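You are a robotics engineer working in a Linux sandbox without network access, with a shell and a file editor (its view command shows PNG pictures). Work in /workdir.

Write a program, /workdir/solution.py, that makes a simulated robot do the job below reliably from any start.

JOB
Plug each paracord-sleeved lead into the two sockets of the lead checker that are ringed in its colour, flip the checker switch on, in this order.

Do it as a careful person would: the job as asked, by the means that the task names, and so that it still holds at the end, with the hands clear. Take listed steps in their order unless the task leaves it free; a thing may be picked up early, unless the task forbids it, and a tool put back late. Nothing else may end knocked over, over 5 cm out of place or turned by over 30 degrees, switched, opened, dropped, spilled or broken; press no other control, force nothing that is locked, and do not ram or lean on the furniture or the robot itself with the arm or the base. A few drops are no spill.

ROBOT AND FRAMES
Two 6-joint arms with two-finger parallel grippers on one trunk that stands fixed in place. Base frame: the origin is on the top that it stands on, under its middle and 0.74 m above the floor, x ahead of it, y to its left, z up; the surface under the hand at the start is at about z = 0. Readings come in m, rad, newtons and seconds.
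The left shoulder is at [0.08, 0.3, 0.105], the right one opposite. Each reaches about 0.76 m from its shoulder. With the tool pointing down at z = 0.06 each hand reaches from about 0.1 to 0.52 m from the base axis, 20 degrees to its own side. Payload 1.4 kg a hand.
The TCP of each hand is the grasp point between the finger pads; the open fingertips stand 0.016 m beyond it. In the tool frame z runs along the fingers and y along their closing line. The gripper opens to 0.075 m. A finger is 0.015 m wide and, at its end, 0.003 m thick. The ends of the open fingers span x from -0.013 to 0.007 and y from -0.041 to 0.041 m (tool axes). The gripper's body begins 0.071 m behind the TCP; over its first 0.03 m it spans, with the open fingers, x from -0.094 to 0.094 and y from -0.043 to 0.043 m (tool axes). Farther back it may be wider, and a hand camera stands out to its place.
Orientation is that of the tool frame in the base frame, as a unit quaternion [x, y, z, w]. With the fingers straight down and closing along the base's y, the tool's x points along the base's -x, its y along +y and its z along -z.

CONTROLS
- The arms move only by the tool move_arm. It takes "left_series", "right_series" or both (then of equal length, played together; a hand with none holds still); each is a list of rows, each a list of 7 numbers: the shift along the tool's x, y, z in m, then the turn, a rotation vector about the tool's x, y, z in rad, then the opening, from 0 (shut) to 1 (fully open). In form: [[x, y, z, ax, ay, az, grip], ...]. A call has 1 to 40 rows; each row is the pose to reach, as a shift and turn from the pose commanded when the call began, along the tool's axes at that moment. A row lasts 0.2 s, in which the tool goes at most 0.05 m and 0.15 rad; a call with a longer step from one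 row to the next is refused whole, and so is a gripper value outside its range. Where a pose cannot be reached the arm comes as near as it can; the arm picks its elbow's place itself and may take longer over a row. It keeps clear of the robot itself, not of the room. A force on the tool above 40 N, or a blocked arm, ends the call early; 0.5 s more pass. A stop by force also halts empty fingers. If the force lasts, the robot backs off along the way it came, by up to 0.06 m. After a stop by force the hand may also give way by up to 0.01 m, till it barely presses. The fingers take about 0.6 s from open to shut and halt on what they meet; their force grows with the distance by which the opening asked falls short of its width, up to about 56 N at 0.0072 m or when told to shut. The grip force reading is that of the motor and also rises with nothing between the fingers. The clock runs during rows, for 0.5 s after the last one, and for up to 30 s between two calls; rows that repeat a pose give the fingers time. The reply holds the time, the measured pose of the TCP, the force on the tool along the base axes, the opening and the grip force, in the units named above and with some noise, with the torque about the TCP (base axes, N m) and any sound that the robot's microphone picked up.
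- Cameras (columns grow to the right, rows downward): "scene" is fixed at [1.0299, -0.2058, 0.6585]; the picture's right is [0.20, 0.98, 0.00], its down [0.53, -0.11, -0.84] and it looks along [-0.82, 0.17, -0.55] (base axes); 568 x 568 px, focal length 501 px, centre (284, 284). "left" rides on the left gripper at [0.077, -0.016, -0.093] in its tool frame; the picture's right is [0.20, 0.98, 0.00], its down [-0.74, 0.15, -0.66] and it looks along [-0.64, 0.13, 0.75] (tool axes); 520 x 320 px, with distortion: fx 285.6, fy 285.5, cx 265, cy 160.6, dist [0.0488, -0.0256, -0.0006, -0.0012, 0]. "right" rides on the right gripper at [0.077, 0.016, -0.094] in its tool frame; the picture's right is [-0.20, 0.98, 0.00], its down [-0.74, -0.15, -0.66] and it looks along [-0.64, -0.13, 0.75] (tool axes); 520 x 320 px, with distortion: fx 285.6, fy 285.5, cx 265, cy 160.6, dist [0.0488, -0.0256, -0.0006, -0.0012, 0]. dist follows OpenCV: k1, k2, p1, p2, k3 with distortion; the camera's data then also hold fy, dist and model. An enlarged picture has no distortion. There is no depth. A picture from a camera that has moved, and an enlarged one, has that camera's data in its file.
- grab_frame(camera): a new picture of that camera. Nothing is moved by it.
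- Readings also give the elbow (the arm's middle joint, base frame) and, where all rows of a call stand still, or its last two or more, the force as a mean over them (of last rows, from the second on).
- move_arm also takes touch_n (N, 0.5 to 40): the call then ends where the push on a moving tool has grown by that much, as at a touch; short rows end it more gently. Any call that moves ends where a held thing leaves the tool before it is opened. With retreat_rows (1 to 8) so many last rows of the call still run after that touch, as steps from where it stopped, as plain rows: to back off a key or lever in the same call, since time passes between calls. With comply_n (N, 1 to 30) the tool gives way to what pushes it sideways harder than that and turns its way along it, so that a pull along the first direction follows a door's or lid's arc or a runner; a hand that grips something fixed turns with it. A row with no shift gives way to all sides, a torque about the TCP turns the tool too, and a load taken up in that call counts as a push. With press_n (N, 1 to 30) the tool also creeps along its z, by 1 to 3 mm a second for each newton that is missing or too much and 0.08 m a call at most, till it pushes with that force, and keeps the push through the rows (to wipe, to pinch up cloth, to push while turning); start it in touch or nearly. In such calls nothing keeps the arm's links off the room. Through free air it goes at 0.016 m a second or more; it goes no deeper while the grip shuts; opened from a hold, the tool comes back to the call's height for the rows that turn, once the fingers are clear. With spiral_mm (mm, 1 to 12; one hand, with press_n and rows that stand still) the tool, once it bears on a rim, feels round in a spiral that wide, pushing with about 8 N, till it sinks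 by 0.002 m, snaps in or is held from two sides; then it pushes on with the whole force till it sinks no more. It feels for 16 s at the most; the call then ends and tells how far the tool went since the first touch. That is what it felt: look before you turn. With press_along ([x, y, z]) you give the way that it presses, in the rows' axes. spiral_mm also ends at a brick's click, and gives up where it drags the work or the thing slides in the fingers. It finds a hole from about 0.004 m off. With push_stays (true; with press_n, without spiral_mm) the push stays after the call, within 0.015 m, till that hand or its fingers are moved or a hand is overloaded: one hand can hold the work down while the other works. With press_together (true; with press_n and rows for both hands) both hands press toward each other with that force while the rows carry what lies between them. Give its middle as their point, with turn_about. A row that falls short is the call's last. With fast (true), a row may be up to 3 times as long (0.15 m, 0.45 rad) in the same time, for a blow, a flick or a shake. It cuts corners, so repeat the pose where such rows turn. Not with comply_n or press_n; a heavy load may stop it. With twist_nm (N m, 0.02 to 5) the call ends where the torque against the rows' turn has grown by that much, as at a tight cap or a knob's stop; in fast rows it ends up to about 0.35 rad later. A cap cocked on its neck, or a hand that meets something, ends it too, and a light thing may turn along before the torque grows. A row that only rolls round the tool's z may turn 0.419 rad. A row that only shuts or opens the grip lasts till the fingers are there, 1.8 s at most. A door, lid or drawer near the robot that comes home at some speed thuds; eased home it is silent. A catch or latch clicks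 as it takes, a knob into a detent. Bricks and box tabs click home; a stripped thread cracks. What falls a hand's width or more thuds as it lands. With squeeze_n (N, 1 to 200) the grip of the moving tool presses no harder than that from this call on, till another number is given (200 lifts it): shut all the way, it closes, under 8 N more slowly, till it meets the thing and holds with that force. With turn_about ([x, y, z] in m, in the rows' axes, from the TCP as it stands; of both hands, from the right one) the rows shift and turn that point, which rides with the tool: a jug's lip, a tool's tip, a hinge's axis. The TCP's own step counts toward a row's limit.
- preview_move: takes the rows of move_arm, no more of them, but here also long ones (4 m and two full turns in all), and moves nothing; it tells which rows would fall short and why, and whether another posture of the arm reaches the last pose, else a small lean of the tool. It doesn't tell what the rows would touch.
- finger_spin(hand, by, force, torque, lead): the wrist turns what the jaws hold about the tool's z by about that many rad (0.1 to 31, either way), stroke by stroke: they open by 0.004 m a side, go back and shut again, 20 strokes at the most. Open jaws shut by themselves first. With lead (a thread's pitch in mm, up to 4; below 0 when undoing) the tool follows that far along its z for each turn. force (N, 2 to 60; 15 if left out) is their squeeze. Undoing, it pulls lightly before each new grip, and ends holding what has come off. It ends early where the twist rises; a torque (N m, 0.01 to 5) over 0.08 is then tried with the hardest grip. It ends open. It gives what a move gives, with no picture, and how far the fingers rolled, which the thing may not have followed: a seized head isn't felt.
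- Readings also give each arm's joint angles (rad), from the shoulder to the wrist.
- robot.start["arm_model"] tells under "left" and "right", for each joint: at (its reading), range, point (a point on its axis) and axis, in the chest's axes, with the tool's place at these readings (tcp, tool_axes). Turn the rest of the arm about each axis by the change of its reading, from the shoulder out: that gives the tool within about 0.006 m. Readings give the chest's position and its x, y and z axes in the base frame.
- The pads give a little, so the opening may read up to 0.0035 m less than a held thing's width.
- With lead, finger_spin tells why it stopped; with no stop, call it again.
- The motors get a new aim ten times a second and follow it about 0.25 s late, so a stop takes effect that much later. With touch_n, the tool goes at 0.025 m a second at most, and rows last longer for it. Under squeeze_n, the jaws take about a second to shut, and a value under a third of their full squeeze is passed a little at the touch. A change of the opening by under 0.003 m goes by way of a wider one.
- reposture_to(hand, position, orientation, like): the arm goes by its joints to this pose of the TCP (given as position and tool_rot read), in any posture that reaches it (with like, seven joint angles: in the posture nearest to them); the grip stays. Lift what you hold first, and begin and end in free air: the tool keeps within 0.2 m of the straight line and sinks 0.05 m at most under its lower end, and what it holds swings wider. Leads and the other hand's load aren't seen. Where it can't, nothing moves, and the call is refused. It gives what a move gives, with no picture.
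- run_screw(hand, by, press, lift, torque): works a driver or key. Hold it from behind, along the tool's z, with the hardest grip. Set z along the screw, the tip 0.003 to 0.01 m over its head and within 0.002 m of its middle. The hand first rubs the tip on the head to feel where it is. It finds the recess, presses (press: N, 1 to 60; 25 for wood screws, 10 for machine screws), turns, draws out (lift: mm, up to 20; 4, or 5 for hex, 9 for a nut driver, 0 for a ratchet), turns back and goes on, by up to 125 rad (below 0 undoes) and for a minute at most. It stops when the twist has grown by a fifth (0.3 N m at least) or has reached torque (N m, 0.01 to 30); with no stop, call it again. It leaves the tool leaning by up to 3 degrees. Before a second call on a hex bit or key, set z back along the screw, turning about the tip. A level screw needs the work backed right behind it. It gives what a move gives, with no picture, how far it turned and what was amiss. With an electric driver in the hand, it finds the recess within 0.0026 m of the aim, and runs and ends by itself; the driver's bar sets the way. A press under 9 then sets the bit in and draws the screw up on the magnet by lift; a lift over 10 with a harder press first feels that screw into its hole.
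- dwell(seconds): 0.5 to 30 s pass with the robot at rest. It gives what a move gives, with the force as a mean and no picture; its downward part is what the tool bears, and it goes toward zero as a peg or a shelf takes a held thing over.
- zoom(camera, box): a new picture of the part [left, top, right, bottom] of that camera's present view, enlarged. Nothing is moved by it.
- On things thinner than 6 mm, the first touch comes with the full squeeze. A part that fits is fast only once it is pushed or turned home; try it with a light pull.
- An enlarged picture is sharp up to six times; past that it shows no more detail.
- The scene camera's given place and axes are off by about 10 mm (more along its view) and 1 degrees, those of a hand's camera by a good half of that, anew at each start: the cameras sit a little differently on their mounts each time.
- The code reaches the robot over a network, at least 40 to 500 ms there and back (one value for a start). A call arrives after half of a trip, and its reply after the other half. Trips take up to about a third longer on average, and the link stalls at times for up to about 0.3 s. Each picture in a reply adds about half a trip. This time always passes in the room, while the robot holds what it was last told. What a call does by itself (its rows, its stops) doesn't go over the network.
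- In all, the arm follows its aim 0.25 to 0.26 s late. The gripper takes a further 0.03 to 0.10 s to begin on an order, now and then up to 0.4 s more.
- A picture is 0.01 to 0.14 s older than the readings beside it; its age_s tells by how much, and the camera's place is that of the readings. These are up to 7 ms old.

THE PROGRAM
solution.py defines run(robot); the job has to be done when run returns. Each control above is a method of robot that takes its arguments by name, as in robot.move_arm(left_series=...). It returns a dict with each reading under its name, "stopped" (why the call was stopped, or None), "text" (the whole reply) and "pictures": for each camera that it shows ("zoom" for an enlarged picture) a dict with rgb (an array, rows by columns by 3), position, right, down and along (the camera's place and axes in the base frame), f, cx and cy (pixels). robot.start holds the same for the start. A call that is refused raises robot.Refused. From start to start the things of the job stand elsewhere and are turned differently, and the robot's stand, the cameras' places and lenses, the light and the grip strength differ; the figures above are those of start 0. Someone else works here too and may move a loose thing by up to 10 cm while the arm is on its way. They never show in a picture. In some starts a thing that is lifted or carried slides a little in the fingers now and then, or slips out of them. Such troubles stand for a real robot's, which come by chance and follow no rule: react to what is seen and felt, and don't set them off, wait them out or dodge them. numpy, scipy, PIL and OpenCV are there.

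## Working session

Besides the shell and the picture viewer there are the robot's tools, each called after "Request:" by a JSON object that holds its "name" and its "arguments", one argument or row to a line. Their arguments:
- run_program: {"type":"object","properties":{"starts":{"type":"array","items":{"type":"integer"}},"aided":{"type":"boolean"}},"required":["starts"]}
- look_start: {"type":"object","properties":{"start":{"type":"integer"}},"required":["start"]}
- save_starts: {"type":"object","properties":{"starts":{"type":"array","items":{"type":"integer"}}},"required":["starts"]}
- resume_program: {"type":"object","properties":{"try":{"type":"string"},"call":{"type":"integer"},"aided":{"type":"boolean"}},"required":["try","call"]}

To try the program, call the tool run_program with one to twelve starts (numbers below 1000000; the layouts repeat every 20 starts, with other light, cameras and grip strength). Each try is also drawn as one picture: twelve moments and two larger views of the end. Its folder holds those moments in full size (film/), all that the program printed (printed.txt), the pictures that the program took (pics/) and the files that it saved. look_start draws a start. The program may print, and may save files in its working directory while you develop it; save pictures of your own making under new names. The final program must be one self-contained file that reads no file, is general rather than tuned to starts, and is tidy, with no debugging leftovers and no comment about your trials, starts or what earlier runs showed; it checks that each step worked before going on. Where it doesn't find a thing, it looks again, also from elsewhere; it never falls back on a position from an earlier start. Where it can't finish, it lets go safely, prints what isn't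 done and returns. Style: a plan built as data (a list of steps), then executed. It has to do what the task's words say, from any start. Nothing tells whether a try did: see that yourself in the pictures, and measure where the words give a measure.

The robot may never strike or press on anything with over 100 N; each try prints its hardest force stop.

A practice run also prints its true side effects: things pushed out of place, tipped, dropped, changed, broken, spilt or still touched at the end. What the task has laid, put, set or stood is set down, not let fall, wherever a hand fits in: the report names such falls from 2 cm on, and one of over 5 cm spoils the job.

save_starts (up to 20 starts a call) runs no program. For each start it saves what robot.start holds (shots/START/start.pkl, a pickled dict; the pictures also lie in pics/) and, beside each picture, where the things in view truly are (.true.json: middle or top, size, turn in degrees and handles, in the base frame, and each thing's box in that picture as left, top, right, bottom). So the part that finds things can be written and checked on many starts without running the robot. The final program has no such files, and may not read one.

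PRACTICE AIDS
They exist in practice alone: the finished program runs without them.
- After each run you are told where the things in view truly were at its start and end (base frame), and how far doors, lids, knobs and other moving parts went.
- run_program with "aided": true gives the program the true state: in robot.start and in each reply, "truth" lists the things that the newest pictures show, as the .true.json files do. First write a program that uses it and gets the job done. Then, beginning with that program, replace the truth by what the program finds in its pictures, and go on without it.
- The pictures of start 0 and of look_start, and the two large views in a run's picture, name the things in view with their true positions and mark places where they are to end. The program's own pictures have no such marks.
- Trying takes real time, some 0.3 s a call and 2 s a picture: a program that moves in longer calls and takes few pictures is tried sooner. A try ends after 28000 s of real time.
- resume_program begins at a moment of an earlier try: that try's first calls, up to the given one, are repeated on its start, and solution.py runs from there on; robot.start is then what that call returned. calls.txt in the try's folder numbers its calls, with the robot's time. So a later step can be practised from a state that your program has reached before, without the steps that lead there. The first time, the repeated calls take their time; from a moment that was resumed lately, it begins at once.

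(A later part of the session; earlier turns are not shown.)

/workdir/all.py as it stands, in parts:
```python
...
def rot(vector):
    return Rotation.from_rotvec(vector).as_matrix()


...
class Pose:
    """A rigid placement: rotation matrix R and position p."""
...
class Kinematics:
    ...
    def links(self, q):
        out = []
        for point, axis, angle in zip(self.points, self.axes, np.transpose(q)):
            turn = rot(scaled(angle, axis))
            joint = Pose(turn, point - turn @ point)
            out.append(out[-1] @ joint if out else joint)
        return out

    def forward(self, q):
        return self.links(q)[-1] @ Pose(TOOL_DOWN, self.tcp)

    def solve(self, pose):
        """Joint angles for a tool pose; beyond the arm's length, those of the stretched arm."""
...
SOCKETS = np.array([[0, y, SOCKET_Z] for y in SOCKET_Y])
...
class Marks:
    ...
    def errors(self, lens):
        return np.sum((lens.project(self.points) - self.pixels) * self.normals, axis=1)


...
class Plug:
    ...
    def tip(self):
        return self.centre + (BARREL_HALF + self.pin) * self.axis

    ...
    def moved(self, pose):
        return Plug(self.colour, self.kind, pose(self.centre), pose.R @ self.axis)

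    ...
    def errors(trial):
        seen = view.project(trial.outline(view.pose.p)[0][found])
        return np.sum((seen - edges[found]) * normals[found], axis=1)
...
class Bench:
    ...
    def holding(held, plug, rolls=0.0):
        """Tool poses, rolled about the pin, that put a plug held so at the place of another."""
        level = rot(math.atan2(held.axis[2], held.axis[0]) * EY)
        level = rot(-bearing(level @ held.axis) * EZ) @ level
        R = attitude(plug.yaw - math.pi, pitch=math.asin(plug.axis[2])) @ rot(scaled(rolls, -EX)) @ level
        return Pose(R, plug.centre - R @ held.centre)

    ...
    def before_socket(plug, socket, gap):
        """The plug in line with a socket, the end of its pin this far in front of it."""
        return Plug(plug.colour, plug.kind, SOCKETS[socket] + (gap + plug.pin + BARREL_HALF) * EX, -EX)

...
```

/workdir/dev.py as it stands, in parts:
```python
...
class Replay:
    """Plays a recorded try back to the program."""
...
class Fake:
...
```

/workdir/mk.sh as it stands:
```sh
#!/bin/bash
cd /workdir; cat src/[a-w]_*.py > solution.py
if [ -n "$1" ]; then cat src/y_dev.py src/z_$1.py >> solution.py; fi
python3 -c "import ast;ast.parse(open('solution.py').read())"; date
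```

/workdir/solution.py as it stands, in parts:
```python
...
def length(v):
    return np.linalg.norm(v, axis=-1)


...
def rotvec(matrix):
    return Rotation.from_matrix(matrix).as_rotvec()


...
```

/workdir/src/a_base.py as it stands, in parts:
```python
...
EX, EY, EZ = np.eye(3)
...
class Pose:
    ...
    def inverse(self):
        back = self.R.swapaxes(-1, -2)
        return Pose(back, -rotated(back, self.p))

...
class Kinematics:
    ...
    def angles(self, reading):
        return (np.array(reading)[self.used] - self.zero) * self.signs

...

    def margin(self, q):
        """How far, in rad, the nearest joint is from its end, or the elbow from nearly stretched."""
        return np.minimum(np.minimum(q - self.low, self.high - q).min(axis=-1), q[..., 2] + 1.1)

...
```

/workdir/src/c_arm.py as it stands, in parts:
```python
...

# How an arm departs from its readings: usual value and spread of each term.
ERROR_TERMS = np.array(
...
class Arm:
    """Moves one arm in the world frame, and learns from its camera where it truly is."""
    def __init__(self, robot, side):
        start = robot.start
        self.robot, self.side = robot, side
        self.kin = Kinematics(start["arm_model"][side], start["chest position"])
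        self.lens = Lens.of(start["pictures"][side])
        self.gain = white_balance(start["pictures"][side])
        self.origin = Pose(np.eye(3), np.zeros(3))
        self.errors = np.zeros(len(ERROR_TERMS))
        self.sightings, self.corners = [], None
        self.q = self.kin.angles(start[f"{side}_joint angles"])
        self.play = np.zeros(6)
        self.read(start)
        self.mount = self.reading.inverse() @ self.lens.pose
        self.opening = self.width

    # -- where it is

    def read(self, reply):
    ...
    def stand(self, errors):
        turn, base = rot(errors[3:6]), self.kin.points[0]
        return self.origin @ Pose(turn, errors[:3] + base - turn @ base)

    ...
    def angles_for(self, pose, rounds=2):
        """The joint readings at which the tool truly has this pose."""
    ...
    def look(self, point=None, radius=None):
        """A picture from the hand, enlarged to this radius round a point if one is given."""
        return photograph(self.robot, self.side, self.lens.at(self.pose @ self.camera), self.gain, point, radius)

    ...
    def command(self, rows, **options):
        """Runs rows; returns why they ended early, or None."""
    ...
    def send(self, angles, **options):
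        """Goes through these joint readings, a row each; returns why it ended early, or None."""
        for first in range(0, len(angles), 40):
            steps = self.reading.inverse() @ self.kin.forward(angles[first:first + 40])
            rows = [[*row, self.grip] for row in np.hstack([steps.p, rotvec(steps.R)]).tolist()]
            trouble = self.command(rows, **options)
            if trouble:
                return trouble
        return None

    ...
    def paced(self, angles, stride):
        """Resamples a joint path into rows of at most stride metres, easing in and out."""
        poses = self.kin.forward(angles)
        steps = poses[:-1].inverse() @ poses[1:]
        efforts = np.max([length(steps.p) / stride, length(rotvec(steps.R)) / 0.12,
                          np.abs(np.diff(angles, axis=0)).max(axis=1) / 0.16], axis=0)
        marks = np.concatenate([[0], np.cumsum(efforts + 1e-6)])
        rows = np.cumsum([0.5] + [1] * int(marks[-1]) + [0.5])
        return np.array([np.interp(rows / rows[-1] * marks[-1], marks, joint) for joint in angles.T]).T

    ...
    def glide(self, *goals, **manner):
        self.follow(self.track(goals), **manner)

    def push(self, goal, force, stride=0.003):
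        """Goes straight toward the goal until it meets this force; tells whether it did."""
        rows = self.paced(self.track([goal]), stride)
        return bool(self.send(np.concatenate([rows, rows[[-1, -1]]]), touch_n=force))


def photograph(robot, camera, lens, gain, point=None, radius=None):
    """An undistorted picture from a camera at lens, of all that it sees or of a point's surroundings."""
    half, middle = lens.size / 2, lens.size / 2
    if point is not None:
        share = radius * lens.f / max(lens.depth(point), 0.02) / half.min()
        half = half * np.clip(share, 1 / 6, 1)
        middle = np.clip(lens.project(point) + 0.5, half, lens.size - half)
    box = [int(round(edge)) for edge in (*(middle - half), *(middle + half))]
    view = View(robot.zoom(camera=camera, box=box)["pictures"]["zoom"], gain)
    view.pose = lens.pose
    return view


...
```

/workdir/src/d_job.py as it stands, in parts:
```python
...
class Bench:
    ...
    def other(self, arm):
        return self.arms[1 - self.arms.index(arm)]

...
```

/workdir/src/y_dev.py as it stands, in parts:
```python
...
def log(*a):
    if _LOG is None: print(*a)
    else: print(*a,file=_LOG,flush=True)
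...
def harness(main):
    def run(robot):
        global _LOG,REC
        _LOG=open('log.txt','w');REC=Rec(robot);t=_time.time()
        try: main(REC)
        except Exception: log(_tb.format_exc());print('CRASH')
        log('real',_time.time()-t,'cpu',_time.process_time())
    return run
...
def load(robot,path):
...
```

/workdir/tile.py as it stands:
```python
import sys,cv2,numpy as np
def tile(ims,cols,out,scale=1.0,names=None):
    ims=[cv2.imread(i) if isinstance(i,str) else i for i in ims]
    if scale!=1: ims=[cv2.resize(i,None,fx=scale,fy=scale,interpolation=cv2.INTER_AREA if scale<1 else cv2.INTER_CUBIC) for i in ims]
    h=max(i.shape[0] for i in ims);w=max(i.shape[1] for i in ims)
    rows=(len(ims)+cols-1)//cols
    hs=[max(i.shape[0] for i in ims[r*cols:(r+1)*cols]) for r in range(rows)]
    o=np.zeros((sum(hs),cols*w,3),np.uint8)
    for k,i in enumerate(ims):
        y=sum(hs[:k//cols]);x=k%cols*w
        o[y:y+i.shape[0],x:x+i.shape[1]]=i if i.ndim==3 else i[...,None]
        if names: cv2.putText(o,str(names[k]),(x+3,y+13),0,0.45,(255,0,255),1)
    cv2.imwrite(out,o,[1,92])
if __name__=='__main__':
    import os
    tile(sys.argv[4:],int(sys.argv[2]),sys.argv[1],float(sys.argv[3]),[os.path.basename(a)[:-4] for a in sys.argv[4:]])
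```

```bash
cd /workdir && cat runs/007_start0/log.txt; cat runs/007_start2/log.txt
```

```text
left 14 [ -8.88  -8.66  -0.99  -4.27 -32.16  -2.28  -0.    13.78   1.5  -31.94  36.88 -39.05  -2.52  -0.64   5.26   0.35  -5.27   7.24   0.72   0.62  11.45  14.73   1.96  -0.7    0.7   -0.87]
right 13 [ -0.83  -4.73  -1.84   4.34 -23.11   8.38  -0.     5.9   -2.11  -6.43 -19.95 -32.86  -0.46  -0.25   5.28  -1.97  -3.89   0.32   0.85   0.53  11.48   7.43   1.45   3.46   0.3    0.24]
calls 69
SAVED learned at call 69
plug c [137.13 296.77   7.47] ax [-863.17  504.78  -11.41] tip [ 98.29 319.49   6.96] score 0.91 call 69
grasp [0. 0. 0. 0.] 0.04
held c [ 3.01 -0.02 10.26] ax [999.94   9.98  -5.31] tip [48.01  0.43 10.02] score 0.62 call 77
width 0.0135
roll 0.0
held c [ 2.88 -0.04 10.42] ax [999.91  13.46  -0.48] tip [47.87  0.57 10.4 ] score 0.64 call 80
post 0.8959575826669074 1.0256007169116432 268
one c [51.03 69.67 34.41] ax [-999.96    0.86   -8.96] tip [ 6.03 69.71 34.01] score 0.28 call 83
post 0.5727333237340455 1.0097187408427406 174
one c [50.51 70.68 34.45] ax [-999.96    1.71   -9.16] tip [ 5.51 70.76 34.04] score 0.34 call 86
post 0.16190938638890634 1.2255896035631049 162
one c [49.85 72.15 34.92] ax [-999.99    2.8    -3.93] tip [ 4.85 72.27 34.74] score 0.41 call 89
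model c [51.9  68.85 34.04] ax [-999.98   -1.34   -6.9 ] tip [ 6.9  68.79 33.73] score 0.00 call 89
all c [51.36 68.84 35.53] ax [-999.99    0.68   -4.94] tip [ 6.36 68.87 35.31] score 0.27 call 89
socket [ 0. 68. 34.]
SAVED aimed_yellow at call 90
  [91] {'stopped': "stopped in row 11 (left hand): the force on the tool changed by as much as was asked; the commanded pose now lies on the row's line, as far along as the tool got", 'stopped in row 11 (left hand)': "the force on the tool changed by as much as was asked; the commanded pose now lies on the row's line, as far along as the tool got"}
pushed True f [-0.39  1.3  -0.9 ] c [33.11 67.69 35.36] ax [-998.99    9.08  -44.03] tip [-11.85  68.1   33.38] score 0.00 call 91
ut the tool's z of: [2.967, -1.222]
chest position: [0.0001, -0.0, 0.1051]
chest axes: [[1.0, 0.0, 0.0], [0.0, 1.0, 0.0], [0.0, 0.0, 1.0]]
stopped in row 11 (left hand): the force on the tool changed by as much as was asked; the commanded pose now lies on the row's line, as far along as the tool got
pushed False f [7.25 0.78 6.57] c [23.97 67.97 33.46] ax [-998.87   11.09  -46.13] tip [-20.98  68.47  31.38] score 0.00 call 93
_finger_force: 0.1
right_joint angles: [0.269, -0.133, 0.0, 2.459, 0.08, 0.475, -1.543]
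right_elbow: [0.0416, -0.3033, 0.3662]
left joints allow a turn about the tool's z of: [2.967, -1.222]
chest position: [0.0001, -0.0, 0.1051]
chest axes: [[1.0, 0.0, 0.0001], [0.0, 1.0, 0.0], [-0.0001, 0.0, 1.0]]
pushed False f [9.01 2.67 4.15] c [22.13 68.45 33.88] ax [-998.65    4.1   -51.84] tip [-22.81  68.63  31.54] score 0.00 call 95
1
right_finger_force: 0.1
right_joint angles: [0.269, -0.133, 0.0, 2.459, 0.08, 0.475, -1.543]
right_elbow: [0.0416, -0.3033, 0.3662]
left joints allow a turn about the tool's z of: [3.142, -1.047]
chest position: [0.0001, -0.0, 0.1051]
chest axes: [[1.0, 0.0, 0.0], [0.0, 1.0, 0.0], [0.0, 0.0, 1.0]]
plug c [  75.74 -194.54    5.98] ax [-983.68  179.81   -6.47] tip [  47.21 -189.33    5.79] score 0.83 call 102
grasp [0. 0. 0. 0.] 0.04
held c [ 1.42 -0.03 12.37] ax [999.61 -16.56  22.69] tip [30.4  -0.51 13.03] score 0.52 call 110
width 0.0108
roll 0.0
held c [ 1.3  -0.05 12.63] ax [999.11 -16.07  38.98] tip [30.27 -0.51 13.76] score 0.45 call 113
post 0.8672218255764318 1.130606783180808 221
one c [ 31.84 -32.67  35.11] ax [-999.84    4.73  -17.25] tip [  2.84 -32.54  34.61] score 0.33 call 116
post 0.5319863997211548 1.1156985669222323 162
one c [ 32.83 -30.93  37.8 ] ax [-999.99   -3.52    0.14] tip [  3.83 -31.03  37.8 ] score 0.33 call 119
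post 0.13267707750958702 1.1393189586055201 204
one c [ 33.15 -29.82  38.7 ] ax [-999.98    5.6     1.44] tip [  4.15 -29.66  38.74] score 0.39 call 122
model c [ 34.67 -30.66  35.86] ax [-999.84    7.51  -16.43] tip [  5.68 -30.44  35.39] score 0.00 call 122
all c [ 33.26 -29.64  38.71] ax [-999.98   -6.29    2.16] tip [  4.26 -29.82  38.78] score 0.25 call 122
socket [  0. -32.  34.]
SAVED aimed_green at call 123
  [124] {'stopped': "stopped in row 9 (right hand): the force on the tool changed by as much as was asked; the commanded pose now lies on the row's line, as far along as the tool got", 'stopped in row 9 (right hand)': "the force on the tool changed by as much as was asked; the commanded pose now lies on the row's line, as far along as the tool got"}
pushed True f [-0.4 -0.9 -0.8] c [ 28.43 -31.84  34.35] ax [-998.1   -10.68  -60.66] tip [ -0.52 -32.15  32.59] score 0.00 call 124
ut the tool's z of: [1.222, -2.967]
chest position: [0.0001, -0.0, 0.1051]
chest axes: [[1.0, 0.0, 0.0], [0.0, 1.0, 0.0], [0.0, 0.0, 1.0]]
stopped in row 9 (right hand): the force on the tool changed by as much as was asked; the commanded pose now lies on the row's line, as far along as the tool got
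pushed False f [ 7.32 -0.96  6.61] c [ 25.72 -32.12  34.21] ax [-998.23   -8.58  -58.8 ] tip [ -3.22 -32.37  32.5 ] score 0.00 call 126
finger_force: 56.1
right_joint angles: [0.726, 0.319, 0.0, 1.773, 1.033, 1.562, 0.716]
right_elbow: [0.1381, -0.2314, 0.3545]
right joints allow a turn about the tool's z of: [1.222, -2.967]
chest position: [0.0001, -0.0, 0.1051]
chest axes: [[1.0, 0.0, 0.0001], [0.0, 1.0, 0.0], [-0.0001, 0.0, 1.0]]
pushed False f [12.01 -3.03 10.73] c [ 24.24 -32.12  33.7 ] ax [-998.16  -11.56  -59.55] tip [ -4.71 -32.46  31.97] score 0.00 call 128
_finger_force: 56.4
right_joint angles: [0.73, 0.316, 0.0, 1.782, 1.026, 1.562, 0.717]
right_elbow: [0.1406, -0.2317, 0.3581]
right joints allow a turn about the tool's z of: [1.222, -2.967]
chest position: [0.0001, -0.0, 0.1051]
chest axes: [[1.0, 0.0, 0.0001], [0.0, 1.0, 0.0], [-0.0001, 0.0, 1.0]]
real 218.34892106056213 cpu 26.808912697
left 12 [-10.35  -3.95  -0.7    2.48 -15.86  17.83  -0.     4.02  -3.14 -28.02 -34.54 -29.83   2.33  -3.81 -11.06  -1.32  -9.26  -0.6    0.71   0.45  10.58  12.38   1.26  -0.35   0.31  -0.61]
right 17 [-13.8   -2.24  -1.18   4.41 -20.62   9.99  -0.     1.68  -1.   -64.15 -22.54  23.93   3.12  -4.68  -2.33   1.48  -2.1   -2.76   0.89   0.45   7.94  11.74   2.03   1.5   -0.82  -0.09]
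calls 69
SAVED learned at call 69
plug c [-38.44 260.52   7.47] ax [-959.13 -282.35  -18.9 ] tip [-81.6  247.82   6.62] score 0.95 call 69
grasp [0. 0. 0. 0.] 0.04
held c [-0.53  1.33 12.64] ax [997.51 -70.25  -5.54] tip [44.36 -1.84 12.39] score 0.44 call 77
width 0.0134
roll 0.0
held c [-0.82  1.33 13.28] ax [996.11 -80.87 -35.1 ] tip [44.01 -2.31 11.7 ] score 0.42 call 80
post 0.8889037238386132 0.9747710722756937 343
one c [49.14 68.93 35.92] ax [-999.57  -11.3    26.94] tip [ 4.16 68.42 37.14] score 0.20 call 83
post 0.5412000107184953 1.0422130531652525 343
one c [49.23 68.67 36.84] ax [-999.35   -5.68   35.6 ] tip [ 4.26 68.42 38.45] score 0.31 call 86
post 0.15667699961354248 1.2218992291307158 154
one c [48.51 69.62 37.21] ax [-999.74  -15.13   17.  ] tip [ 3.52 68.94 37.98] score 0.36 call 89
model c [52.26 67.66 34.15] ax [-999.54  -16.58   25.56] tip [ 7.28 66.92 35.3 ] score 0.00 call 89
all c [49.64 67.5  37.62] ax [-999.73   -1.88   22.95] tip [ 4.65 67.42 38.65] score 0.20 call 89
socket [ 0. 68. 34.]
SAVED aimed_yellow at call 90
  [91] {'stopped': "stopped in row 11 (left hand): the force on the tool changed by as much as was asked; the commanded pose now lies on the row's line, as far along as the tool got", 'stopped in row 11 (left hand)': "the force on the tool changed by as much as was asked; the commanded pose now lies on the row's line, as far along as the tool got"}
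pushed True f [-0.2  0.3 -0.6] c [43.42 66.24 35.16] ax [-997.3     8.93  -72.89] tip [-1.46 66.65 31.88] score 0.00 call 91
he tool's z of: [2.618, -1.571]
chest position: [-0.0002, -0.0001, 0.1048]
chest axes: [[1.0, 0.0, 0.0], [0.0, 1.0, 0.0], [0.0, 0.0, 1.0]]
stopped in row 11 (left hand): the force on the tool changed by as much as was asked; the commanded pose now lies on the row's line, as far along as the tool got
pushed False f [8.34 0.96 1.21] c [39.88 64.54 32.5 ] ax [-993.17    9.74 -116.3 ] tip [-4.81 64.98 27.26] score 0.00 call 93
ht_finger_force: 0.1
right_joint angles: [0.504, 0.199, 0.0, 2.155, -0.143, 0.646, -1.204]
right_elbow: [0.1237, -0.2632, 0.3648]
left joints allow a turn about the tool's z of: [2.618, -1.571]
chest position: [-0.0002, -0.0001, 0.1048]
chest axes: [[1.0, 0.0, 0.0], [0.0, 1.0, 0.0], [0.0, 0.0, 1.0]]
pushed False f [12.43  1.78 -0.54] c [38.31 64.75 32.28] ax [-993.85    1.3  -110.75] tip [-6.42 64.81 27.29] score 0.00 call 95
ht_finger_force: 0.1
right_joint angles: [0.504, 0.199, 0.0, 2.155, -0.143, 0.646, -1.204]
right_elbow: [0.1237, -0.2632, 0.3648]
left joints allow a turn about the tool's z of: [2.618, -1.571]
chest position: [-0.0002, -0.0001, 0.1048]
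chest axes: [[1.0, 0.0, 0.0], [0.0, 1.0, 0.0], [0.0, 0.0, 1.0]]
plug c [ 112.85 -163.59    5.98] ax [-848.58 -528.98   -9.3 ] tip [  88.24 -178.93    5.71] score 0.93 call 102
grasp [0. 0. 0. 0.] 0.04
held c [ 2.05 -0.25 12.66] ax [999.87  -7.79  14.13] tip [31.05 -0.47 13.07] score 0.50 call 110
width 0.0108
roll 0.0
held c [-1.33 -0.37 13.82] ax [ 993.88    6.71 -110.26] tip [27.5  -0.18 10.62] score 0.39 call 113
post 0.8753703760294586 0.9467630731540315 211
one c [ 37.19 -32.55  34.32] ax [-992.03   17.73  124.72] tip [  8.42 -32.04  37.93] score 0.05 call 116
post 0.5963957792785469 0.9862676795489573 232
one c [ 37.24 -33.12  34.8 ] ax [-992.12   18.27  123.95] tip [  8.46 -32.59  38.39] score 0.05 call 120
post 0.14788401103689555 1.0494038542570165 132
one c [ 37.31 -32.98  35.39] ax [-992.15   17.93  123.77] tip [  8.54 -32.46  38.98] score 0.08 call 123
model c [ 37.15 -32.01  33.91] ax [-992.05   18.01  124.51] tip [  8.38 -31.49  37.52] score 0.00 call 123
all c [ 37.36 -31.66  35.61] ax [-992.14   18.35  123.79] tip [  8.59 -31.13  39.2 ] score 0.03 call 123
socket [  0. -32.  34.]
SAVED aimed_green at call 124
pushed False f [ 6.9  -0.39  2.07] c [ 29.54 -32.37  35.21] ax [-997.41    0.41  -71.86] tip [  0.61 -32.36  33.12] score 0.00 call 125
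ight_finger_force: 53.0
right_joint angles: [0.84, 0.67, 0.0, 1.225, 1.194, 1.672, 0.852]
right_elbow: [0.1829, -0.1658, 0.3117]
right joints allow a turn about the tool's z of: [1.047, -0.873]
chest position: [-0.0002, -0.0001, 0.1048]
chest axes: [[1.0, 0.0, 0.0], [0.0, 1.0, 0.0], [0.0, 0.0, 1.0]]
pushed False f [ 9.7  -2.45  0.37] c [ 27.87 -31.81  33.82] ax [-997.      5.75  -77.24] tip [ -1.04 -31.64  31.58] score 0.00 call 127
ght_finger_force: 53.0
right_joint angles: [0.843, 0.661, 0.0, 1.246, 1.176, 1.674, 0.86]
right_elbow: [0.1823, -0.1632, 0.3141]
right joints allow a turn about the tool's z of: [1.047, -0.873]
chest position: [-0.0002, -0.0001, 0.1048]
chest axes: [[1.0, 0.0, 0.0], [0.0, 1.0, 0.0], [0.0, 0.0, 1.0]]
pushed False f [14.16 -1.94  0.9 ] c [ 26.7  -32.04  33.74] ax [-997.83    4.98  -65.7 ] tip [ -2.24 -31.89  31.83] score 0.00 call 129
ight_finger_force: 53.5
right_joint angles: [0.843, 0.672, 0.0, 1.229, 1.197, 1.67, 0.86]
right_elbow: [0.1803, -0.1642, 0.3121]
right joints allow a turn about the tool's z of: [1.047, -0.698]
chest position: [-0.0002, -0.0001, 0.1048]
chest axes: [[1.0, 0.0, 0.0], [0.0, 1.0, 0.0], [0.0, 0.0, 1.0]]
real 198.4825644493103 cpu 28.728343911
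```

```bash
cd /workdir && cat > pv.py <<'E'
import sys;from dev import *
# pv.py run cols scale calls...
r=Replay(sys.argv[1]);ns=[]
for a in sys.argv[4:]:
    if '-' in a: lo,hi=map(int,a.split('-'));ns+=[n for n in range(lo,hi+1) if n in r.files]
    else: ns.append(int(a))
tile([r.files[n] for n in ns],int(sys.argv[2]),'v/a.jpg',float(sys.argv[3]),ns)
E
python3 pv.py 007_start0 3 0.8 71 73 77 80 83 86 89 92 96 99 110 119 122 125 129
```

```text
(no output)
```

View /workdir/v/a.jpg

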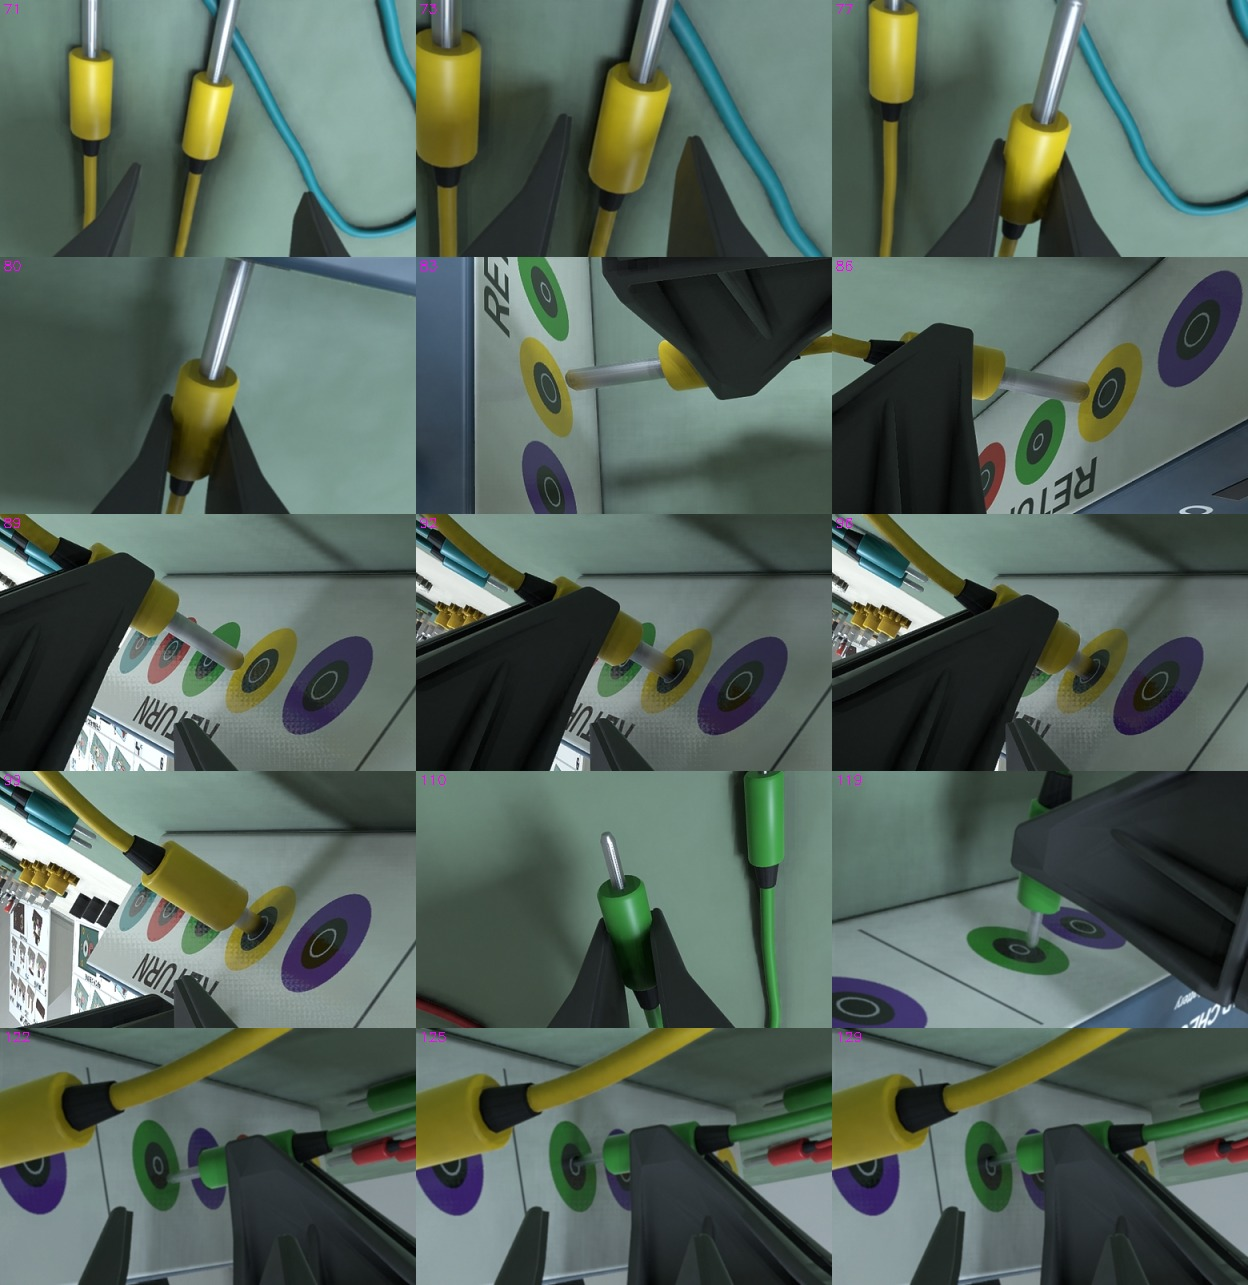

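```bash
cd /workdir && cat >> dev.py <<'E'
def jac(kin,q):
    L=kin.links(q);p=kin.forward(q).p
    ax=np.array([l.R@a for l,a in zip(L,kin.axes)]);pt=np.array([l(x) for l,x in zip(L,kin.points)])
    return np.hstack([np.cross(ax,p-pt),ax]).T
def moves(run,side,lo,hi):
    r=Replay(run);st=r.start if 'arm_model' in r.start else Fake(0).start
    class R: start=st
    a=Arm(R,side)
    for i,(n,k,rep) in enumerate(r.calls,1):
        if isinstance(rep,str) or f'{side}_position' not in rep: continue
        before=a.reading;q0=a.q;a.read(rep)
        if lo<=i<=hi:
            row=np.array(k.get(f'{side}_series',[[0]*7])[-1],float)
            cmd=before@Pose(rot(row[3:6]),row[:3]);w=np.r_[rep.get(f'{side}_mean force',rep[f'{side}_ft_force']),rep[f'{side}_ft_torque']]
            yield dict(i=i,name=n,opts={x:y for x,y in k.items() if 'series' not in x},q0=q0,q=a.q,qc=a.kin.solve(cmd),lag=cmd.p-a.reading.p,moved=a.reading.p-before.p,w=w,tau=jac(a.kin,a.q).T@w,rep=rep,kin=a.kin)
E
cat > t16.py <<'E'
from dev import *
np.set_printoptions(precision=1)
for run,side,lo,hi in(('007_start0','left',90,98),('007_start0','right',123,131),('007_start2','left',90,98),('007_start2','right',124,132)):
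    for m in moves(run,side,lo,hi): print(m['i'],m['opts'],'moved',m['moved']*1e3,'lag',m['lag']*1e3,'F',m['w'][:3],'dq',(m['q']-m['qc'])*1e3,'tau*100',(m['tau']*100).round(),m['rep']['clock'])
E
python3 t16.py
```

```text
90 {} moved [-3.4  0.4 -2.4] lag [ 1.1 -1.3  1. ] F [ 0.5 -0.4 -1. ] dq [ 0.4 -3.3  9.2 -4.  -0.  -3.1] tau*100 [  2.  33.   6. -16.   5.   1.] 230.4
91 {'touch_n': 10} moved [-15.9  -1.6   1.9] lag [-21.3   0.8  -0.8] F [-0.4  1.3 -0.9] dq [ 26.6  22.5 -45.  -16.   25.7 -37.2] tau*100 [20. 34. 53. 24. 15. -5.] 233.6
93 {'touch_n': 18} moved [-9.2  0.3 -1.8] lag [-12.1   0.5   1. ] F [7.2 0.8 6.6] dq [  6.7   2.7  -9.8 -27.4  32.7 -19.3] tau*100 [ 205. -217. -260.  -70.   54.   -5.] 237.1
95 {'touch_n': 26} moved [-1.9  0.5  0.4] lag [-10.2  -0.    0.6] F [9.  2.7 4.2] dq [  0.5  -4.1  -2.9 -26.5  41.7  -6.1] tau*100 [ 277. -150. -216.  -86.  113.  -27.] 240.0
97 {} moved [-19.   -0.8   3.2] lag [19.   0.8 -3.2] F [2.4 1.1 1.7] dq [ -7.5   6.3  -1.8  55.6 -68.   12.5] tau*100 [ 81. -62. -67. -19.  35.  -8.] 242.3
98 {} moved [ 2.8  2.6 38.6] lag [ 2.4 -1.8  1.5] F [ 0.3 -0.5 -0.3] dq [  4.4   3.4   6.1   7.7 -10.    8.1] tau*100 [  2.   7. -10. -14.  -1.   5.] 244.8
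123 {} moved [-0.2 -2.7 -5.5] lag [-0.2  0.3  0.8] F [-1.6 -1.3  0.7] dq [-1.2  4.5 -2.3  2.1  0.5  2.5] tau*100 [ 7. -5. 53. 56.  6.  5.] 303.4
124 {'touch_n': 10} moved [-6.   0.2  0.4] lag [-16.8  -0.6  -0.1] F [-0.4 -0.9 -0.8] dq [ -8.1   7.4 -22.9 -27.4 -45.9  19.4] tau*100 [-10.  28.  44.  18. -11.   4.] 306.1
126 {'touch_n': 18} moved [-2.8 -0.2 -0.1] lag [-14.   -0.4  -0. ] F [ 7.3 -0.9  6.6] dq [ -5.7  -1.6  -9.9 -32.5 -41.   15.1] tau*100 [-186. -213. -280.  -86.  -65.    8.] 309.3
128 {'touch_n': 26} moved [-1.5  0.  -0.5] lag [-12.5  -0.4   0.5] F [12.  -3.  10.7] dq [ -2.6  -5.7  -2.5 -36.8 -40.9  14.9] tau*100 [-331. -344. -432. -122. -127.   25.] 312.2
130 {} moved [-19.9   0.    1.1] lag [19.9  0.  -1.1] F [ 3.  -1.1  3. ] dq [  7.2   4.3   8.8  49.9  65.  -12.2] tau*100 [ -88.  -91. -104.  -20.  -41.    7.] 314.6
131 {} moved [ 2.2  0.4 39. ] lag [ 2.8 -1.   1.1] F [ 0.3 -0.6 -1.4] dq [ -0.2   9.9  -3.   10.3  14.  -12.6] tau*100 [-18.  41.  35.  -2. -17.   4.] 317.0
90 {} moved [-0.2  0.3 -3.3] lag [-0.6  0.3 -0.4] F [ 0.3 -0.8  0.1] dq [-0.4  2.9 -5.8  3.5  0.3 -1.8] tau*100 [-20.  -3. -17. -11.  -8.   1.] 187.9
91 {'touch_n': 10} moved [-6.5 -1.9  0.6] lag [-31.6   2.7  -0.9] F [-0.2  0.3 -0.6] dq [ 23.3  40.9 -69.1 -42.2  27.3 -34.5] tau*100 [ 7. 17. 20.  3.  2.  1.] 190.7
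93 {'touch_n': 18} moved [-3.7 -1.7 -2.8] lag [-27.9   4.4   1.9] F [8.3 1.  1.2] dq [   2.7    0.5   -6.5 -101.2   52.4  -16.9] tau*100 [ 163.  -87. -245. -169.   91.  -14.] 194.2
95 {'touch_n': 26} moved [-1.6  0.3 -0.2] lag [-26.3   4.1   2.1] F [12.4  1.9 -0.5] dq [  3.1  -0.1  -4.5 -96.6  50.4  -8.3] tau*100 [ 257.  -63. -314. -258.  141.  -15.] 197.5
97 {} moved [-33.3   3.7   3.1] lag [33.3 -3.7 -3.1] F [ 5.7  0.9 -1. ] dq [ -5.5   2.2   3.2 123.6 -64.9  26.5] tau*100 [ 128.   11. -109. -102.   56.    6.] 199.2
98 {} moved [ 0.4  1.2 37.9] lag [ 4.2 -0.5  2.1] F [ 2.  -0.4 -3.6] dq [  3.   18.3  -7.4  23.6 -15.5  -0.9] tau*100 [ 27.  87.   9. -73.  24.   8.] 201.3
124 {} moved [-5.2 -1.  -4.2] lag [-0.3  0.   0.5] F [1.3 1.2 0.5] dq [-0.1  6.6 -9.   6.7 -0.6  3. ] tau*100 [-12. -28. -53. -38.   2.  -8.] 253.4
125 {'touch_n': 10} moved [-4.7 -0.2  0.1] lag [-17.3  -0.    0.1] F [ 6.9 -0.3  2.1] dq [ -7.2  -0.9  -6.8 -40.8 -56.6  13.1] tau*100 [-228. -106. -162. -101.  -88.    5.] 256.2
127 {'touch_n': 18} moved [-1.7  0.5 -1.5] lag [-15.6  -0.5   1.6] F [ 9.7 -2.4  0.4] dq [ -3.1 -11.3  15.8 -58.8 -58.6   4. ] tau*100 [-372.  -48. -140. -119. -163.   16.] 258.7
129 {'touch_n': 26} moved [-1.2 -0.1  0. ] lag [-14.4  -0.4   1.6] F [14.2 -1.8  0.9] dq [ -2.8   1.3  -3.9 -36.8 -54.6   3.7] tau*100 [-504.  -88. -240. -199. -218.   10.] 261.2
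131 {} moved [-18.    1.1   2.1] lag [18.  -1.1 -2.1] F [ 9.1 -2.1  1.3] dq [ 3.5  2.4 -0.9 46.4 75.  -4.5] tau*100 [-341.  -64. -134.  -91. -115.   15.] 262.8
132 {} moved [-1.4  2.9 39.4] lag [ 6.7 -3.5  0.7] F [ 5.1  0.7 -2.4] dq [ -1.5  22.1 -24.7  29.4  47.1  -2.8] tau*100 [-148.   87.  -32. -101.  -71.   -3.] 265.0
```

```bash
cd /workdir && cat > t16.py <<'E'
from dev import *
np.set_printoptions(precision=1)
for run,side in(('007_start0','left'),):
    r=Replay(run);a=Arm(r,side);chain=a.reading;prev=a.reading
    for i,(n,k,rep) in enumerate(r.calls,1):
        if isinstance(rep,str) or f'{side}_position' not in rep: continue
        before=a.reading;a.read(rep)
        if f'{side}_series' not in k: continue
        row=np.array(k[f'{side}_series'][-1],float);st=Pose(rot(row[3:6]),row[:3])
        chain=chain@st;one=before@st;two=prev@st;prev=one
        e=lambda c:np.r_[c.p-a.reading.p,rotvec(c.R@a.reading.R.T)]*1e3
        print(i,len(k[f'{side}_series']),'len %.0f'%(1e3*length(row[:3])),'chain',e(chain),'meas',e(one))
E
python3 t16.py; sed -n 1,60p runs/004_start13/solution.py | head -5; tail -40 runs/004_start13/solution.py
```

```text
1 11 len 154 chain [-0.4 -0.5  0.1  2.1  1.6  1.4] meas [-0.4 -0.5  0.1  2.1  1.6  1.4]
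16 24 len 295 chain [ 0.2 -1.4  1.1 -7.7  4.4 -4.1] meas [ 0.2 -1.2  1.5 -9.8  3.8 -5.4]
18 39 len 81 chain [ 0.6 -0.2  1.2 -3.5  5.1  8.4] meas [ 0.4  0.6 -0.4  4.1  0.7 12.4]
20 40 len 59 chain [ 0.3 -1.2  1.4 -4.  -9.4 -2.1] meas [  0.1  -0.6   0.1  -0.5 -14.5 -10.5]
21 2 len 1 chain [-0.3 -1.   1.3 -2.4 -6.3 -5.8] meas [-0.6  0.2 -0.1  1.6  3.1 -3.7]
23 17 len 95 chain [ 0.3  1.7 -0.6  2.9 -2.5 -2.5] meas [ 1.   3.2 -2.5  5.3  3.8  3.3]
25 12 len 122 chain [ 1.2 -0.4  0.6 -3.6 -8.9  0.2] meas [ 0.6 -2.3  0.9 -6.6 -6.4  2.7]
27 16 len 72 chain [-0.2 -0.   1.4 -9.   4.3 -0.7] meas [-0.8  0.1  1.  -5.4 13.2 -0.8]
29 40 len 153 chain [-1.1  1.  -0.4  1.3  6.5  1.6] meas [-0.8  1.6 -0.4 10.3  2.2  2.3]
30 4 len 8 chain [-0.1  1.4 -0.9  4.9  8.8  4. ] meas [ 1.1  0.4 -0.5  3.6  2.4  2.5]
32 12 len 122 chain [ 0.1  0.5  0.5 -9.1  0.5 -0.8] meas [ -0.6  -0.8   2.1 -14.   -8.4  -4.9]
34 15 len 35 chain [ 1.3  0.4  0.5 -1.  -4.2 -4.1] meas [ 1.2  0.1 -0.3  8.  -4.6 -3.3]
36 12 len 183 chain [-0.6  1.3 -1.   0.7 -5.5 -2.6] meas [-2.6  0.7 -1.1  1.7 -1.4  1.5]
38 18 len 96 chain [-0.5  0.2  0.5  0.2 -2.7  6.2] meas [-0.  -1.3  1.8 -0.5  2.8  8.8]
40 11 len 72 chain [-1.3  0.9  0.7 -1.4 -4.6 -7.1] meas [ -1.2   0.8   0.2  -1.6  -1.9 -13.3]
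42 8 len 77 chain [ 0.4  1.4  1.1  1.  -8.4  4.1] meas [ 1.9  0.3  0.6  2.4 -3.7 11.2]
70 9 len 187 chain [-1.3 -1.7 -0.  -1.9  3.1 -5.5] meas [-1.7 -3.7 -0.7 -3.3  5.5 -8.8]
72 4 len 37 chain [ 1.4 -2.6 -0.2 -0.2  2.2 -0. ] meas [ 2.8 -0.9 -0.2  1.7 -0.9  5.5]
74 6 len 17 chain [ 0.2 -1.2 -1.   0.9 -1.8  7.5] meas [-1.2  1.5 -0.8  1.2 -4.   7.5]
75 4 len 0 chain [ 0.3 -1.6 -0.1 -0.9  0.4  3.6] meas [ 0.1 -0.4  0.9 -1.8  2.2 -3.9]
76 8 len 52 chain [-1.  -0.   1.5 -1.6 -1.6  6.2] meas [-1.3  1.5  1.7 -0.8 -2.   2.6]
78 17 len 239 chain [ 0.7  0.3  0.6 -2.4 -3.9  5.3] meas [ 0.3  0.8 -1.1 -0.8 -2.3 -0.9]
79 20 len 27 chain [-0.  -0.7  0.5 -2.  -1.9  0.5] meas [-0.8 -0.9 -0.1  0.4  2.1 -4.8]
90 18 len 3 chain [ 0.7 -1.7  1.  -1.8 -1.7  3.1] meas [ 1.1 -1.3  1.  -1.1 -1.4  2.6]
91 16 len 37 chain [-20.6  -1.    0.2   7.9  44.6  13.9] meas [-21.3   0.8  -0.8   9.8  46.4  10.9]
93 11 len 21 chain [-32.8  -0.8   2.1   9.7  92.5  27.1] meas [-12.1   0.5   1.    1.8  47.9  13. ]
95 8 len 12 chain [-42.9  -1.2   3.8   3.6 145.7  33.8] meas [-10.2  -0.    0.6  -5.7  53.3   6.2]
97 4 len 0 chain [-23.9  -0.4   0.6   9.3  55.1  26.4] meas [ 19.    0.8  -3.2   4.7 -90.7  -6.9]
98 8 len 40 chain [-19.3  -2.4   1.7   3.4  35.7  13.5] meas [  2.4  -1.8   1.5  -5.9 -19.4 -13. ]
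101 10 len 277 chain [-19.   -2.8   5.3   5.3  36.5  10.1] meas [-0.  -0.2  3.   2.   0.7 -3.3]
114 21 len 274 chain [-17.9  -1.   -0.1   1.5  37.    9.8] meas [ 2.   0.4 -0.4 -3.8 -1.5 -0.4]
117 39 len 71 chain [-16.3  -1.4  -0.1   1.9  26.3  10.7] meas [ -0.7  -0.1  -0.6   0.3 -10.7   0.9]
120 12 len 102 chain [-18.4   1.   -1.5   9.2  30.9  15. ] meas [ 0.6  2.1 -1.2  7.3  4.5  4.4]
133 23 len 258 chain [-18.1  -0.7   3.6  10.5  33.5  21.5] meas [-0.4  0.5  0.6  1.1  2.6  6.6]
"""Plugs five leads into the lead checker and switches the checker on."""
import itertools
import math

import cv2
        best=None
        for pit in np.radians(np.arange(-70,40,0.5)):
            R=rot(EY*pit)@TOOL_DOWN; v=R@a
            if best is None or abs(v[2]-w[2])<best[0]: best=(abs(v[2]-w[2]),R,v)
            if v[0]<0: break
        _,R,v=best
        R=rot(EZ*(math.atan2(w[1],w[0])-math.atan2(v[1],v[0])))@R
        return Pose(R,c-R@m.p)
    def shot(s,cam,box,tag):
        r=s.robot.zoom(camera=cam,box=[int(b) for b in box]); p=dict(r['pictures']['zoom'])
        p['rgb']=cv2.imencode('.png',p['rgb'])[1]
        s.log.append(('pic',cam,tag,p,r.get('truth'),{a:b for a,b in s.last.items() if a not in('pictures','text','truth')}))
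import builtins;_f=open("log.txt","w")
def print(*a,**k): builtins.print(*a,file=_f,flush=True,**k)

def run(robot):
    g=Rig(robot)
    sc=robot.start['pictures']['scene']
    def pix(p):
        d=np.array(p)-sc['position']; z=d@sc['along']; return np.array([sc['cx']+sc['f']*(d@sc['right'])/z,sc['cy']+sc['f']*(d@sc['down'])/z]),sc['f']/z
    def shot(p,h):
        u,sca=pix(p);h=max(h*sca,20);u=np.clip(u,h,568-h); g.shot('scene',[*(u-h),*(u+h)],'sc')
    k='right'
    for yaw,gr in((1.57,0.2),(0,0.2)):
        P=g.K[k].upright(np.array([.33,-.25,.1]),yaw-.4,0)
        g.grip[k]=gr;g.jmove(k,P);shot(P.p+[0,0,.09],.17);shot(P.p+[0,0,.02],.05)
    g.shot(k,[220,95,310,150],'f')
    g.grip[k]=1.0;g.rows(k,[g.cmd[k]]*4);g.shot(k,[135,115,225,170],'f');g.shot(k,[315,85,405,140],'f')
    P=g.K[k].upright(np.array([.35,-.08,.06]),0,0);g.jmove(k,P.shifted(EZ*.04));g.jmove(k,P)
    for ax in (EY,EZ):
        for d in (0,0,.5,1,1.5,2,2.5,3,2.5,2,1.5,1,.5,0):
            print(ax,d,end=' ');g.rows(k,[P.shifted(ax*d/1000)]*2)
    print('long');g.rows(k,[P]*20)
    q=g.K[k].solve(P)
    for _ in range(3):
        g.jmove(k,P.shifted(np.random.randn(3)*.01));g.jmove(k,P)
        print('dither',end=' ');g.rows(k,[g.K[k].forward(q+np.array([.006,.006,-.006,.008,.008,.008])*(1-i//2/8)*(-1)**(i//2)) for i in range(18)])
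    for z in (.03,.025,.022,.02,.018,.016,.014,.012,.01,.008,.006,.03):
        print(z,end=' ');g.rows(k,[Pose(P.R,[.35,-.08,z])]*4)
    pickle.dump(g.log,open('log.pkl','wb'))
```

```bash
cd /workdir && python3 - <<'E'
s=open('src/c_arm.py').read()
s=s.replace('''        self.opening = self.width

''','''        self.aim, self.opening = self.q, self.width

''',1)
s=s.replace('''            steps = self.reading.inverse() @ self.kin.forward(angles[first:first + 40])
            rows = [[*row, self.grip] for row in np.hstack([steps.p, rotvec(steps.R)]).tolist()]
            trouble = self.command(rows, **options)
''','''            part = angles[first:first + 40]
            steps = self.kin.forward(self.aim).inverse() @ self.kin.forward(part)
            rows = [[*row, self.grip] for row in np.hstack([steps.p, rotvec(steps.R)]).tolist()]
            trouble = self.command(rows, **options)
            self.aim = self.q if trouble else part[-1]
''')
s=s.replace('''        poses = self.kin.forward(angles)
        steps = poses''','''        angles = np.vstack([self.aim, angles])
        poses = self.kin.forward(angles)
        steps = poses''')
s=s.replace('''            self.play = np.zeros(6)
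        if trouble''','''            self.aim, self.play = self.q, np.zeros(6)
        if trouble''')
a=s.index('    def push(');b=s.index('\n\ndef photograph')
s=s[:a]+'''    def strain(self, q, force):
        """How far beyond these readings the joints must aim for the tool to exert a force."""
        force = self.stand(self.errors).R.T @ force
        return force @ self.kin.jacobian(q + self.errors[6:12])[:3] / STIFFNESS

    @property
    def wrench(self):
        """The force and torque that the tool exerts, judged by how far the joints trail their aim."""
        wrench = np.linalg.solve(self.kin.jacobian(self.q + self.errors[6:12]).T, STIFFNESS * (self.aim - self.q))
        return (wrench.reshape(2, 3) @ self.stand(self.errors).R.T).ravel()
'''+s[b:]
s=s.replace('''# How an arm departs''','''STIFFNESS = np.array([300, 300, 300, 12, 12, 12])       # of the joints, N m per rad

# How an arm departs''').replace("outward\n\nSTIFF","outward\nSTIFF")
open('src/c_arm.py','w').write(s)
s=open('src/a_base.py').read()
s=s.replace('''    def margin(self''','''    def jacobian(self, q):
        links = self.links(q)
        axes = np.array([link.R @ axis for link, axis in zip(links, self.axes)])
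        levers = links[-1](self.tcp) - [link(point) for link, point in zip(links, self.points)]
        return np.hstack([np.cross(axes, levers), axes]).T

    def margin(self''')
open('src/a_base.py','w').write(s)
E
cat > src/z_exp3.py <<'E'
def show(tag,p): log(tag,'ax',p.axis[1:]*1000,'tip',(p.tip-SOCK)*1000,'call',REC.n)
def main(robot):
    global SOCK
    b,x=load(robot,'/workdir/runs/007_start0/state_aimed_yellow.pkl')
    for a in b.arms:a.aim=a.q
    held,roll,socket=x['held'],x['roll'],x['socket'];arm=b.arms[x['side']];w=b.other(arm);SOCK=SOCKETS[socket]
    at=lambda g:b.holding(held,b.before_socket(held,socket,g),roll)
    for k in range(3):
        arm.glide(at(0.004),stride=0.005,settle=True);show('settled',held.moved(arm.pose))
    F=0
    for k in range(30):
        g=held.moved(arm.pose).tip[0]
        q=arm.angles_for(at(g-0.003));u=arm.strain(q,-EX)
        tr=arm.send(arm.paced(np.array([q+F*u]*2),0.01))
        d=arm.aim-arm.q;F=d@u/(u@u);adv=g-held.moved(arm.pose).tip[0]
        show(f'F {F:.1f} w {arm.wrench} ft {arm.force} q3 {arm.aim[3]:.2f}',held.moved(arm.pose))
        if adv<0.0015:F+=1
        if tr or F>25:break
        if k%4==3:w.look(SOCK+0.02*EX,0.04)
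    w.look(SOCK+0.02*EX,0.04)
    arm.glide(at(held.moved(arm.pose).tip[0]),stride=0.01);show('relaxed',held.moved(arm.pose));w.look(SOCK+0.02*EX,0.04)
    for F in (2,4,6,9,12,15):
        q=arm.angles_for(at(held.moved(arm.pose).tip[0]));arm.send(arm.paced(np.array([q+arm.strain(q,F*EX)]*2),0.01));show(f'pull {F} w {arm.wrench}',held.moved(arm.pose))
        if held.moved(arm.pose).tip[0]>-0.002:break
    w.look(SOCK+0.02*EX,0.04)
run=harness(main)
E
./mk.sh exp3
```

```text
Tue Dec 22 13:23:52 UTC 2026
```

Request:
{"name": "resume_program", "arguments": {
  "try": "007_start0",
  "call": 90,
  "aided": true
}}

```text
start 0: the program ran to its end; ended at 298 s after 50 calls; force stops 0; side effects: lt yellow lead back is still touched; picture: runs/008_start0/film.png
truly, at the start (base frame, m): yellow lead middle [0.479, 0.184, 0.003]; yellow plug middle [0.356, 0.229, 0.008], turned 60.0 degrees; yellow plug middle [0.378, 0.267, 0.008], turned 60.0 degrees; teal lead middle [0.39, 0.31, 0.003]; teal plug middle [0.279, 0.257, 0.006], turned 106.0 degrees; teal plug middle [0.267, 0.299, 0.006], turned 106.0 degrees; red lead middle [0.339, -0.386, 0.003]; red plug middle [0.233, -0.463, 0.008], turned 117.0 degrees; red plug middle [0.213, -0.424, 0.008], turned 117.0 degrees; purple lead middle [0.496, -0.055, 0.003]; purple plug middle [0.52, -0.184, 0.008], turned -180.0 degrees; purple plug middle [0.476, -0.184, 0.008], turned -180.0 degrees; green lead middle [0.447, -0.231, 0.003]; green plug middle [0.323, -0.229, 0.006], turned 79.0 degrees; green plug middle [0.332, -0.186, 0.006], turned 79.0 degrees; checker switch middle [0.225, -0.013, 0.079], slid to 0.0 (shut 0.0, open 0.018)
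truly, at the end (base frame, m): yellow lead middle [0.443, 0.028, 0.014]; yellow plug middle [0.388, 0.154, 0.008], turned 21.0 degrees; yellow plug middle [0.321, 0.016, 0.033], turned 91.0 degrees; teal lead middle [0.39, 0.31, 0.003]; teal plug middle [0.279, 0.257, 0.006], turned 106.0 degrees; teal plug middle [0.267, 0.299, 0.006], turned 106.0 degrees; red lead middle [0.339, -0.386, 0.003]; red plug middle [0.233, -0.463, 0.008], turned 117.0 degrees; red plug middle [0.213, -0.424, 0.008], turned 117.0 degrees; purple lead middle [0.529, -0.059, 0.003]; purple plug middle [0.518, -0.186, 0.008], turned 166.0 degrees; purple plug middle [0.472, -0.182, 0.008], turned 165.0 degrees; green lead middle [0.447, -0.231, 0.003]; green plug middle [0.323, -0.229, 0.006], turned 79.0 degrees; green plug middle [0.332, -0.186, 0.006], turned 79.0 degrees; checker switch middle [0.225, -0.013, 0.079], slid to 0.0 (shut 0.0, open 0.018)
truly, parts that move: checker switch slides from 0 (shut) to 18 (open) mm: 0 at the start, 0 to 0 on the way, 0 at the end
```

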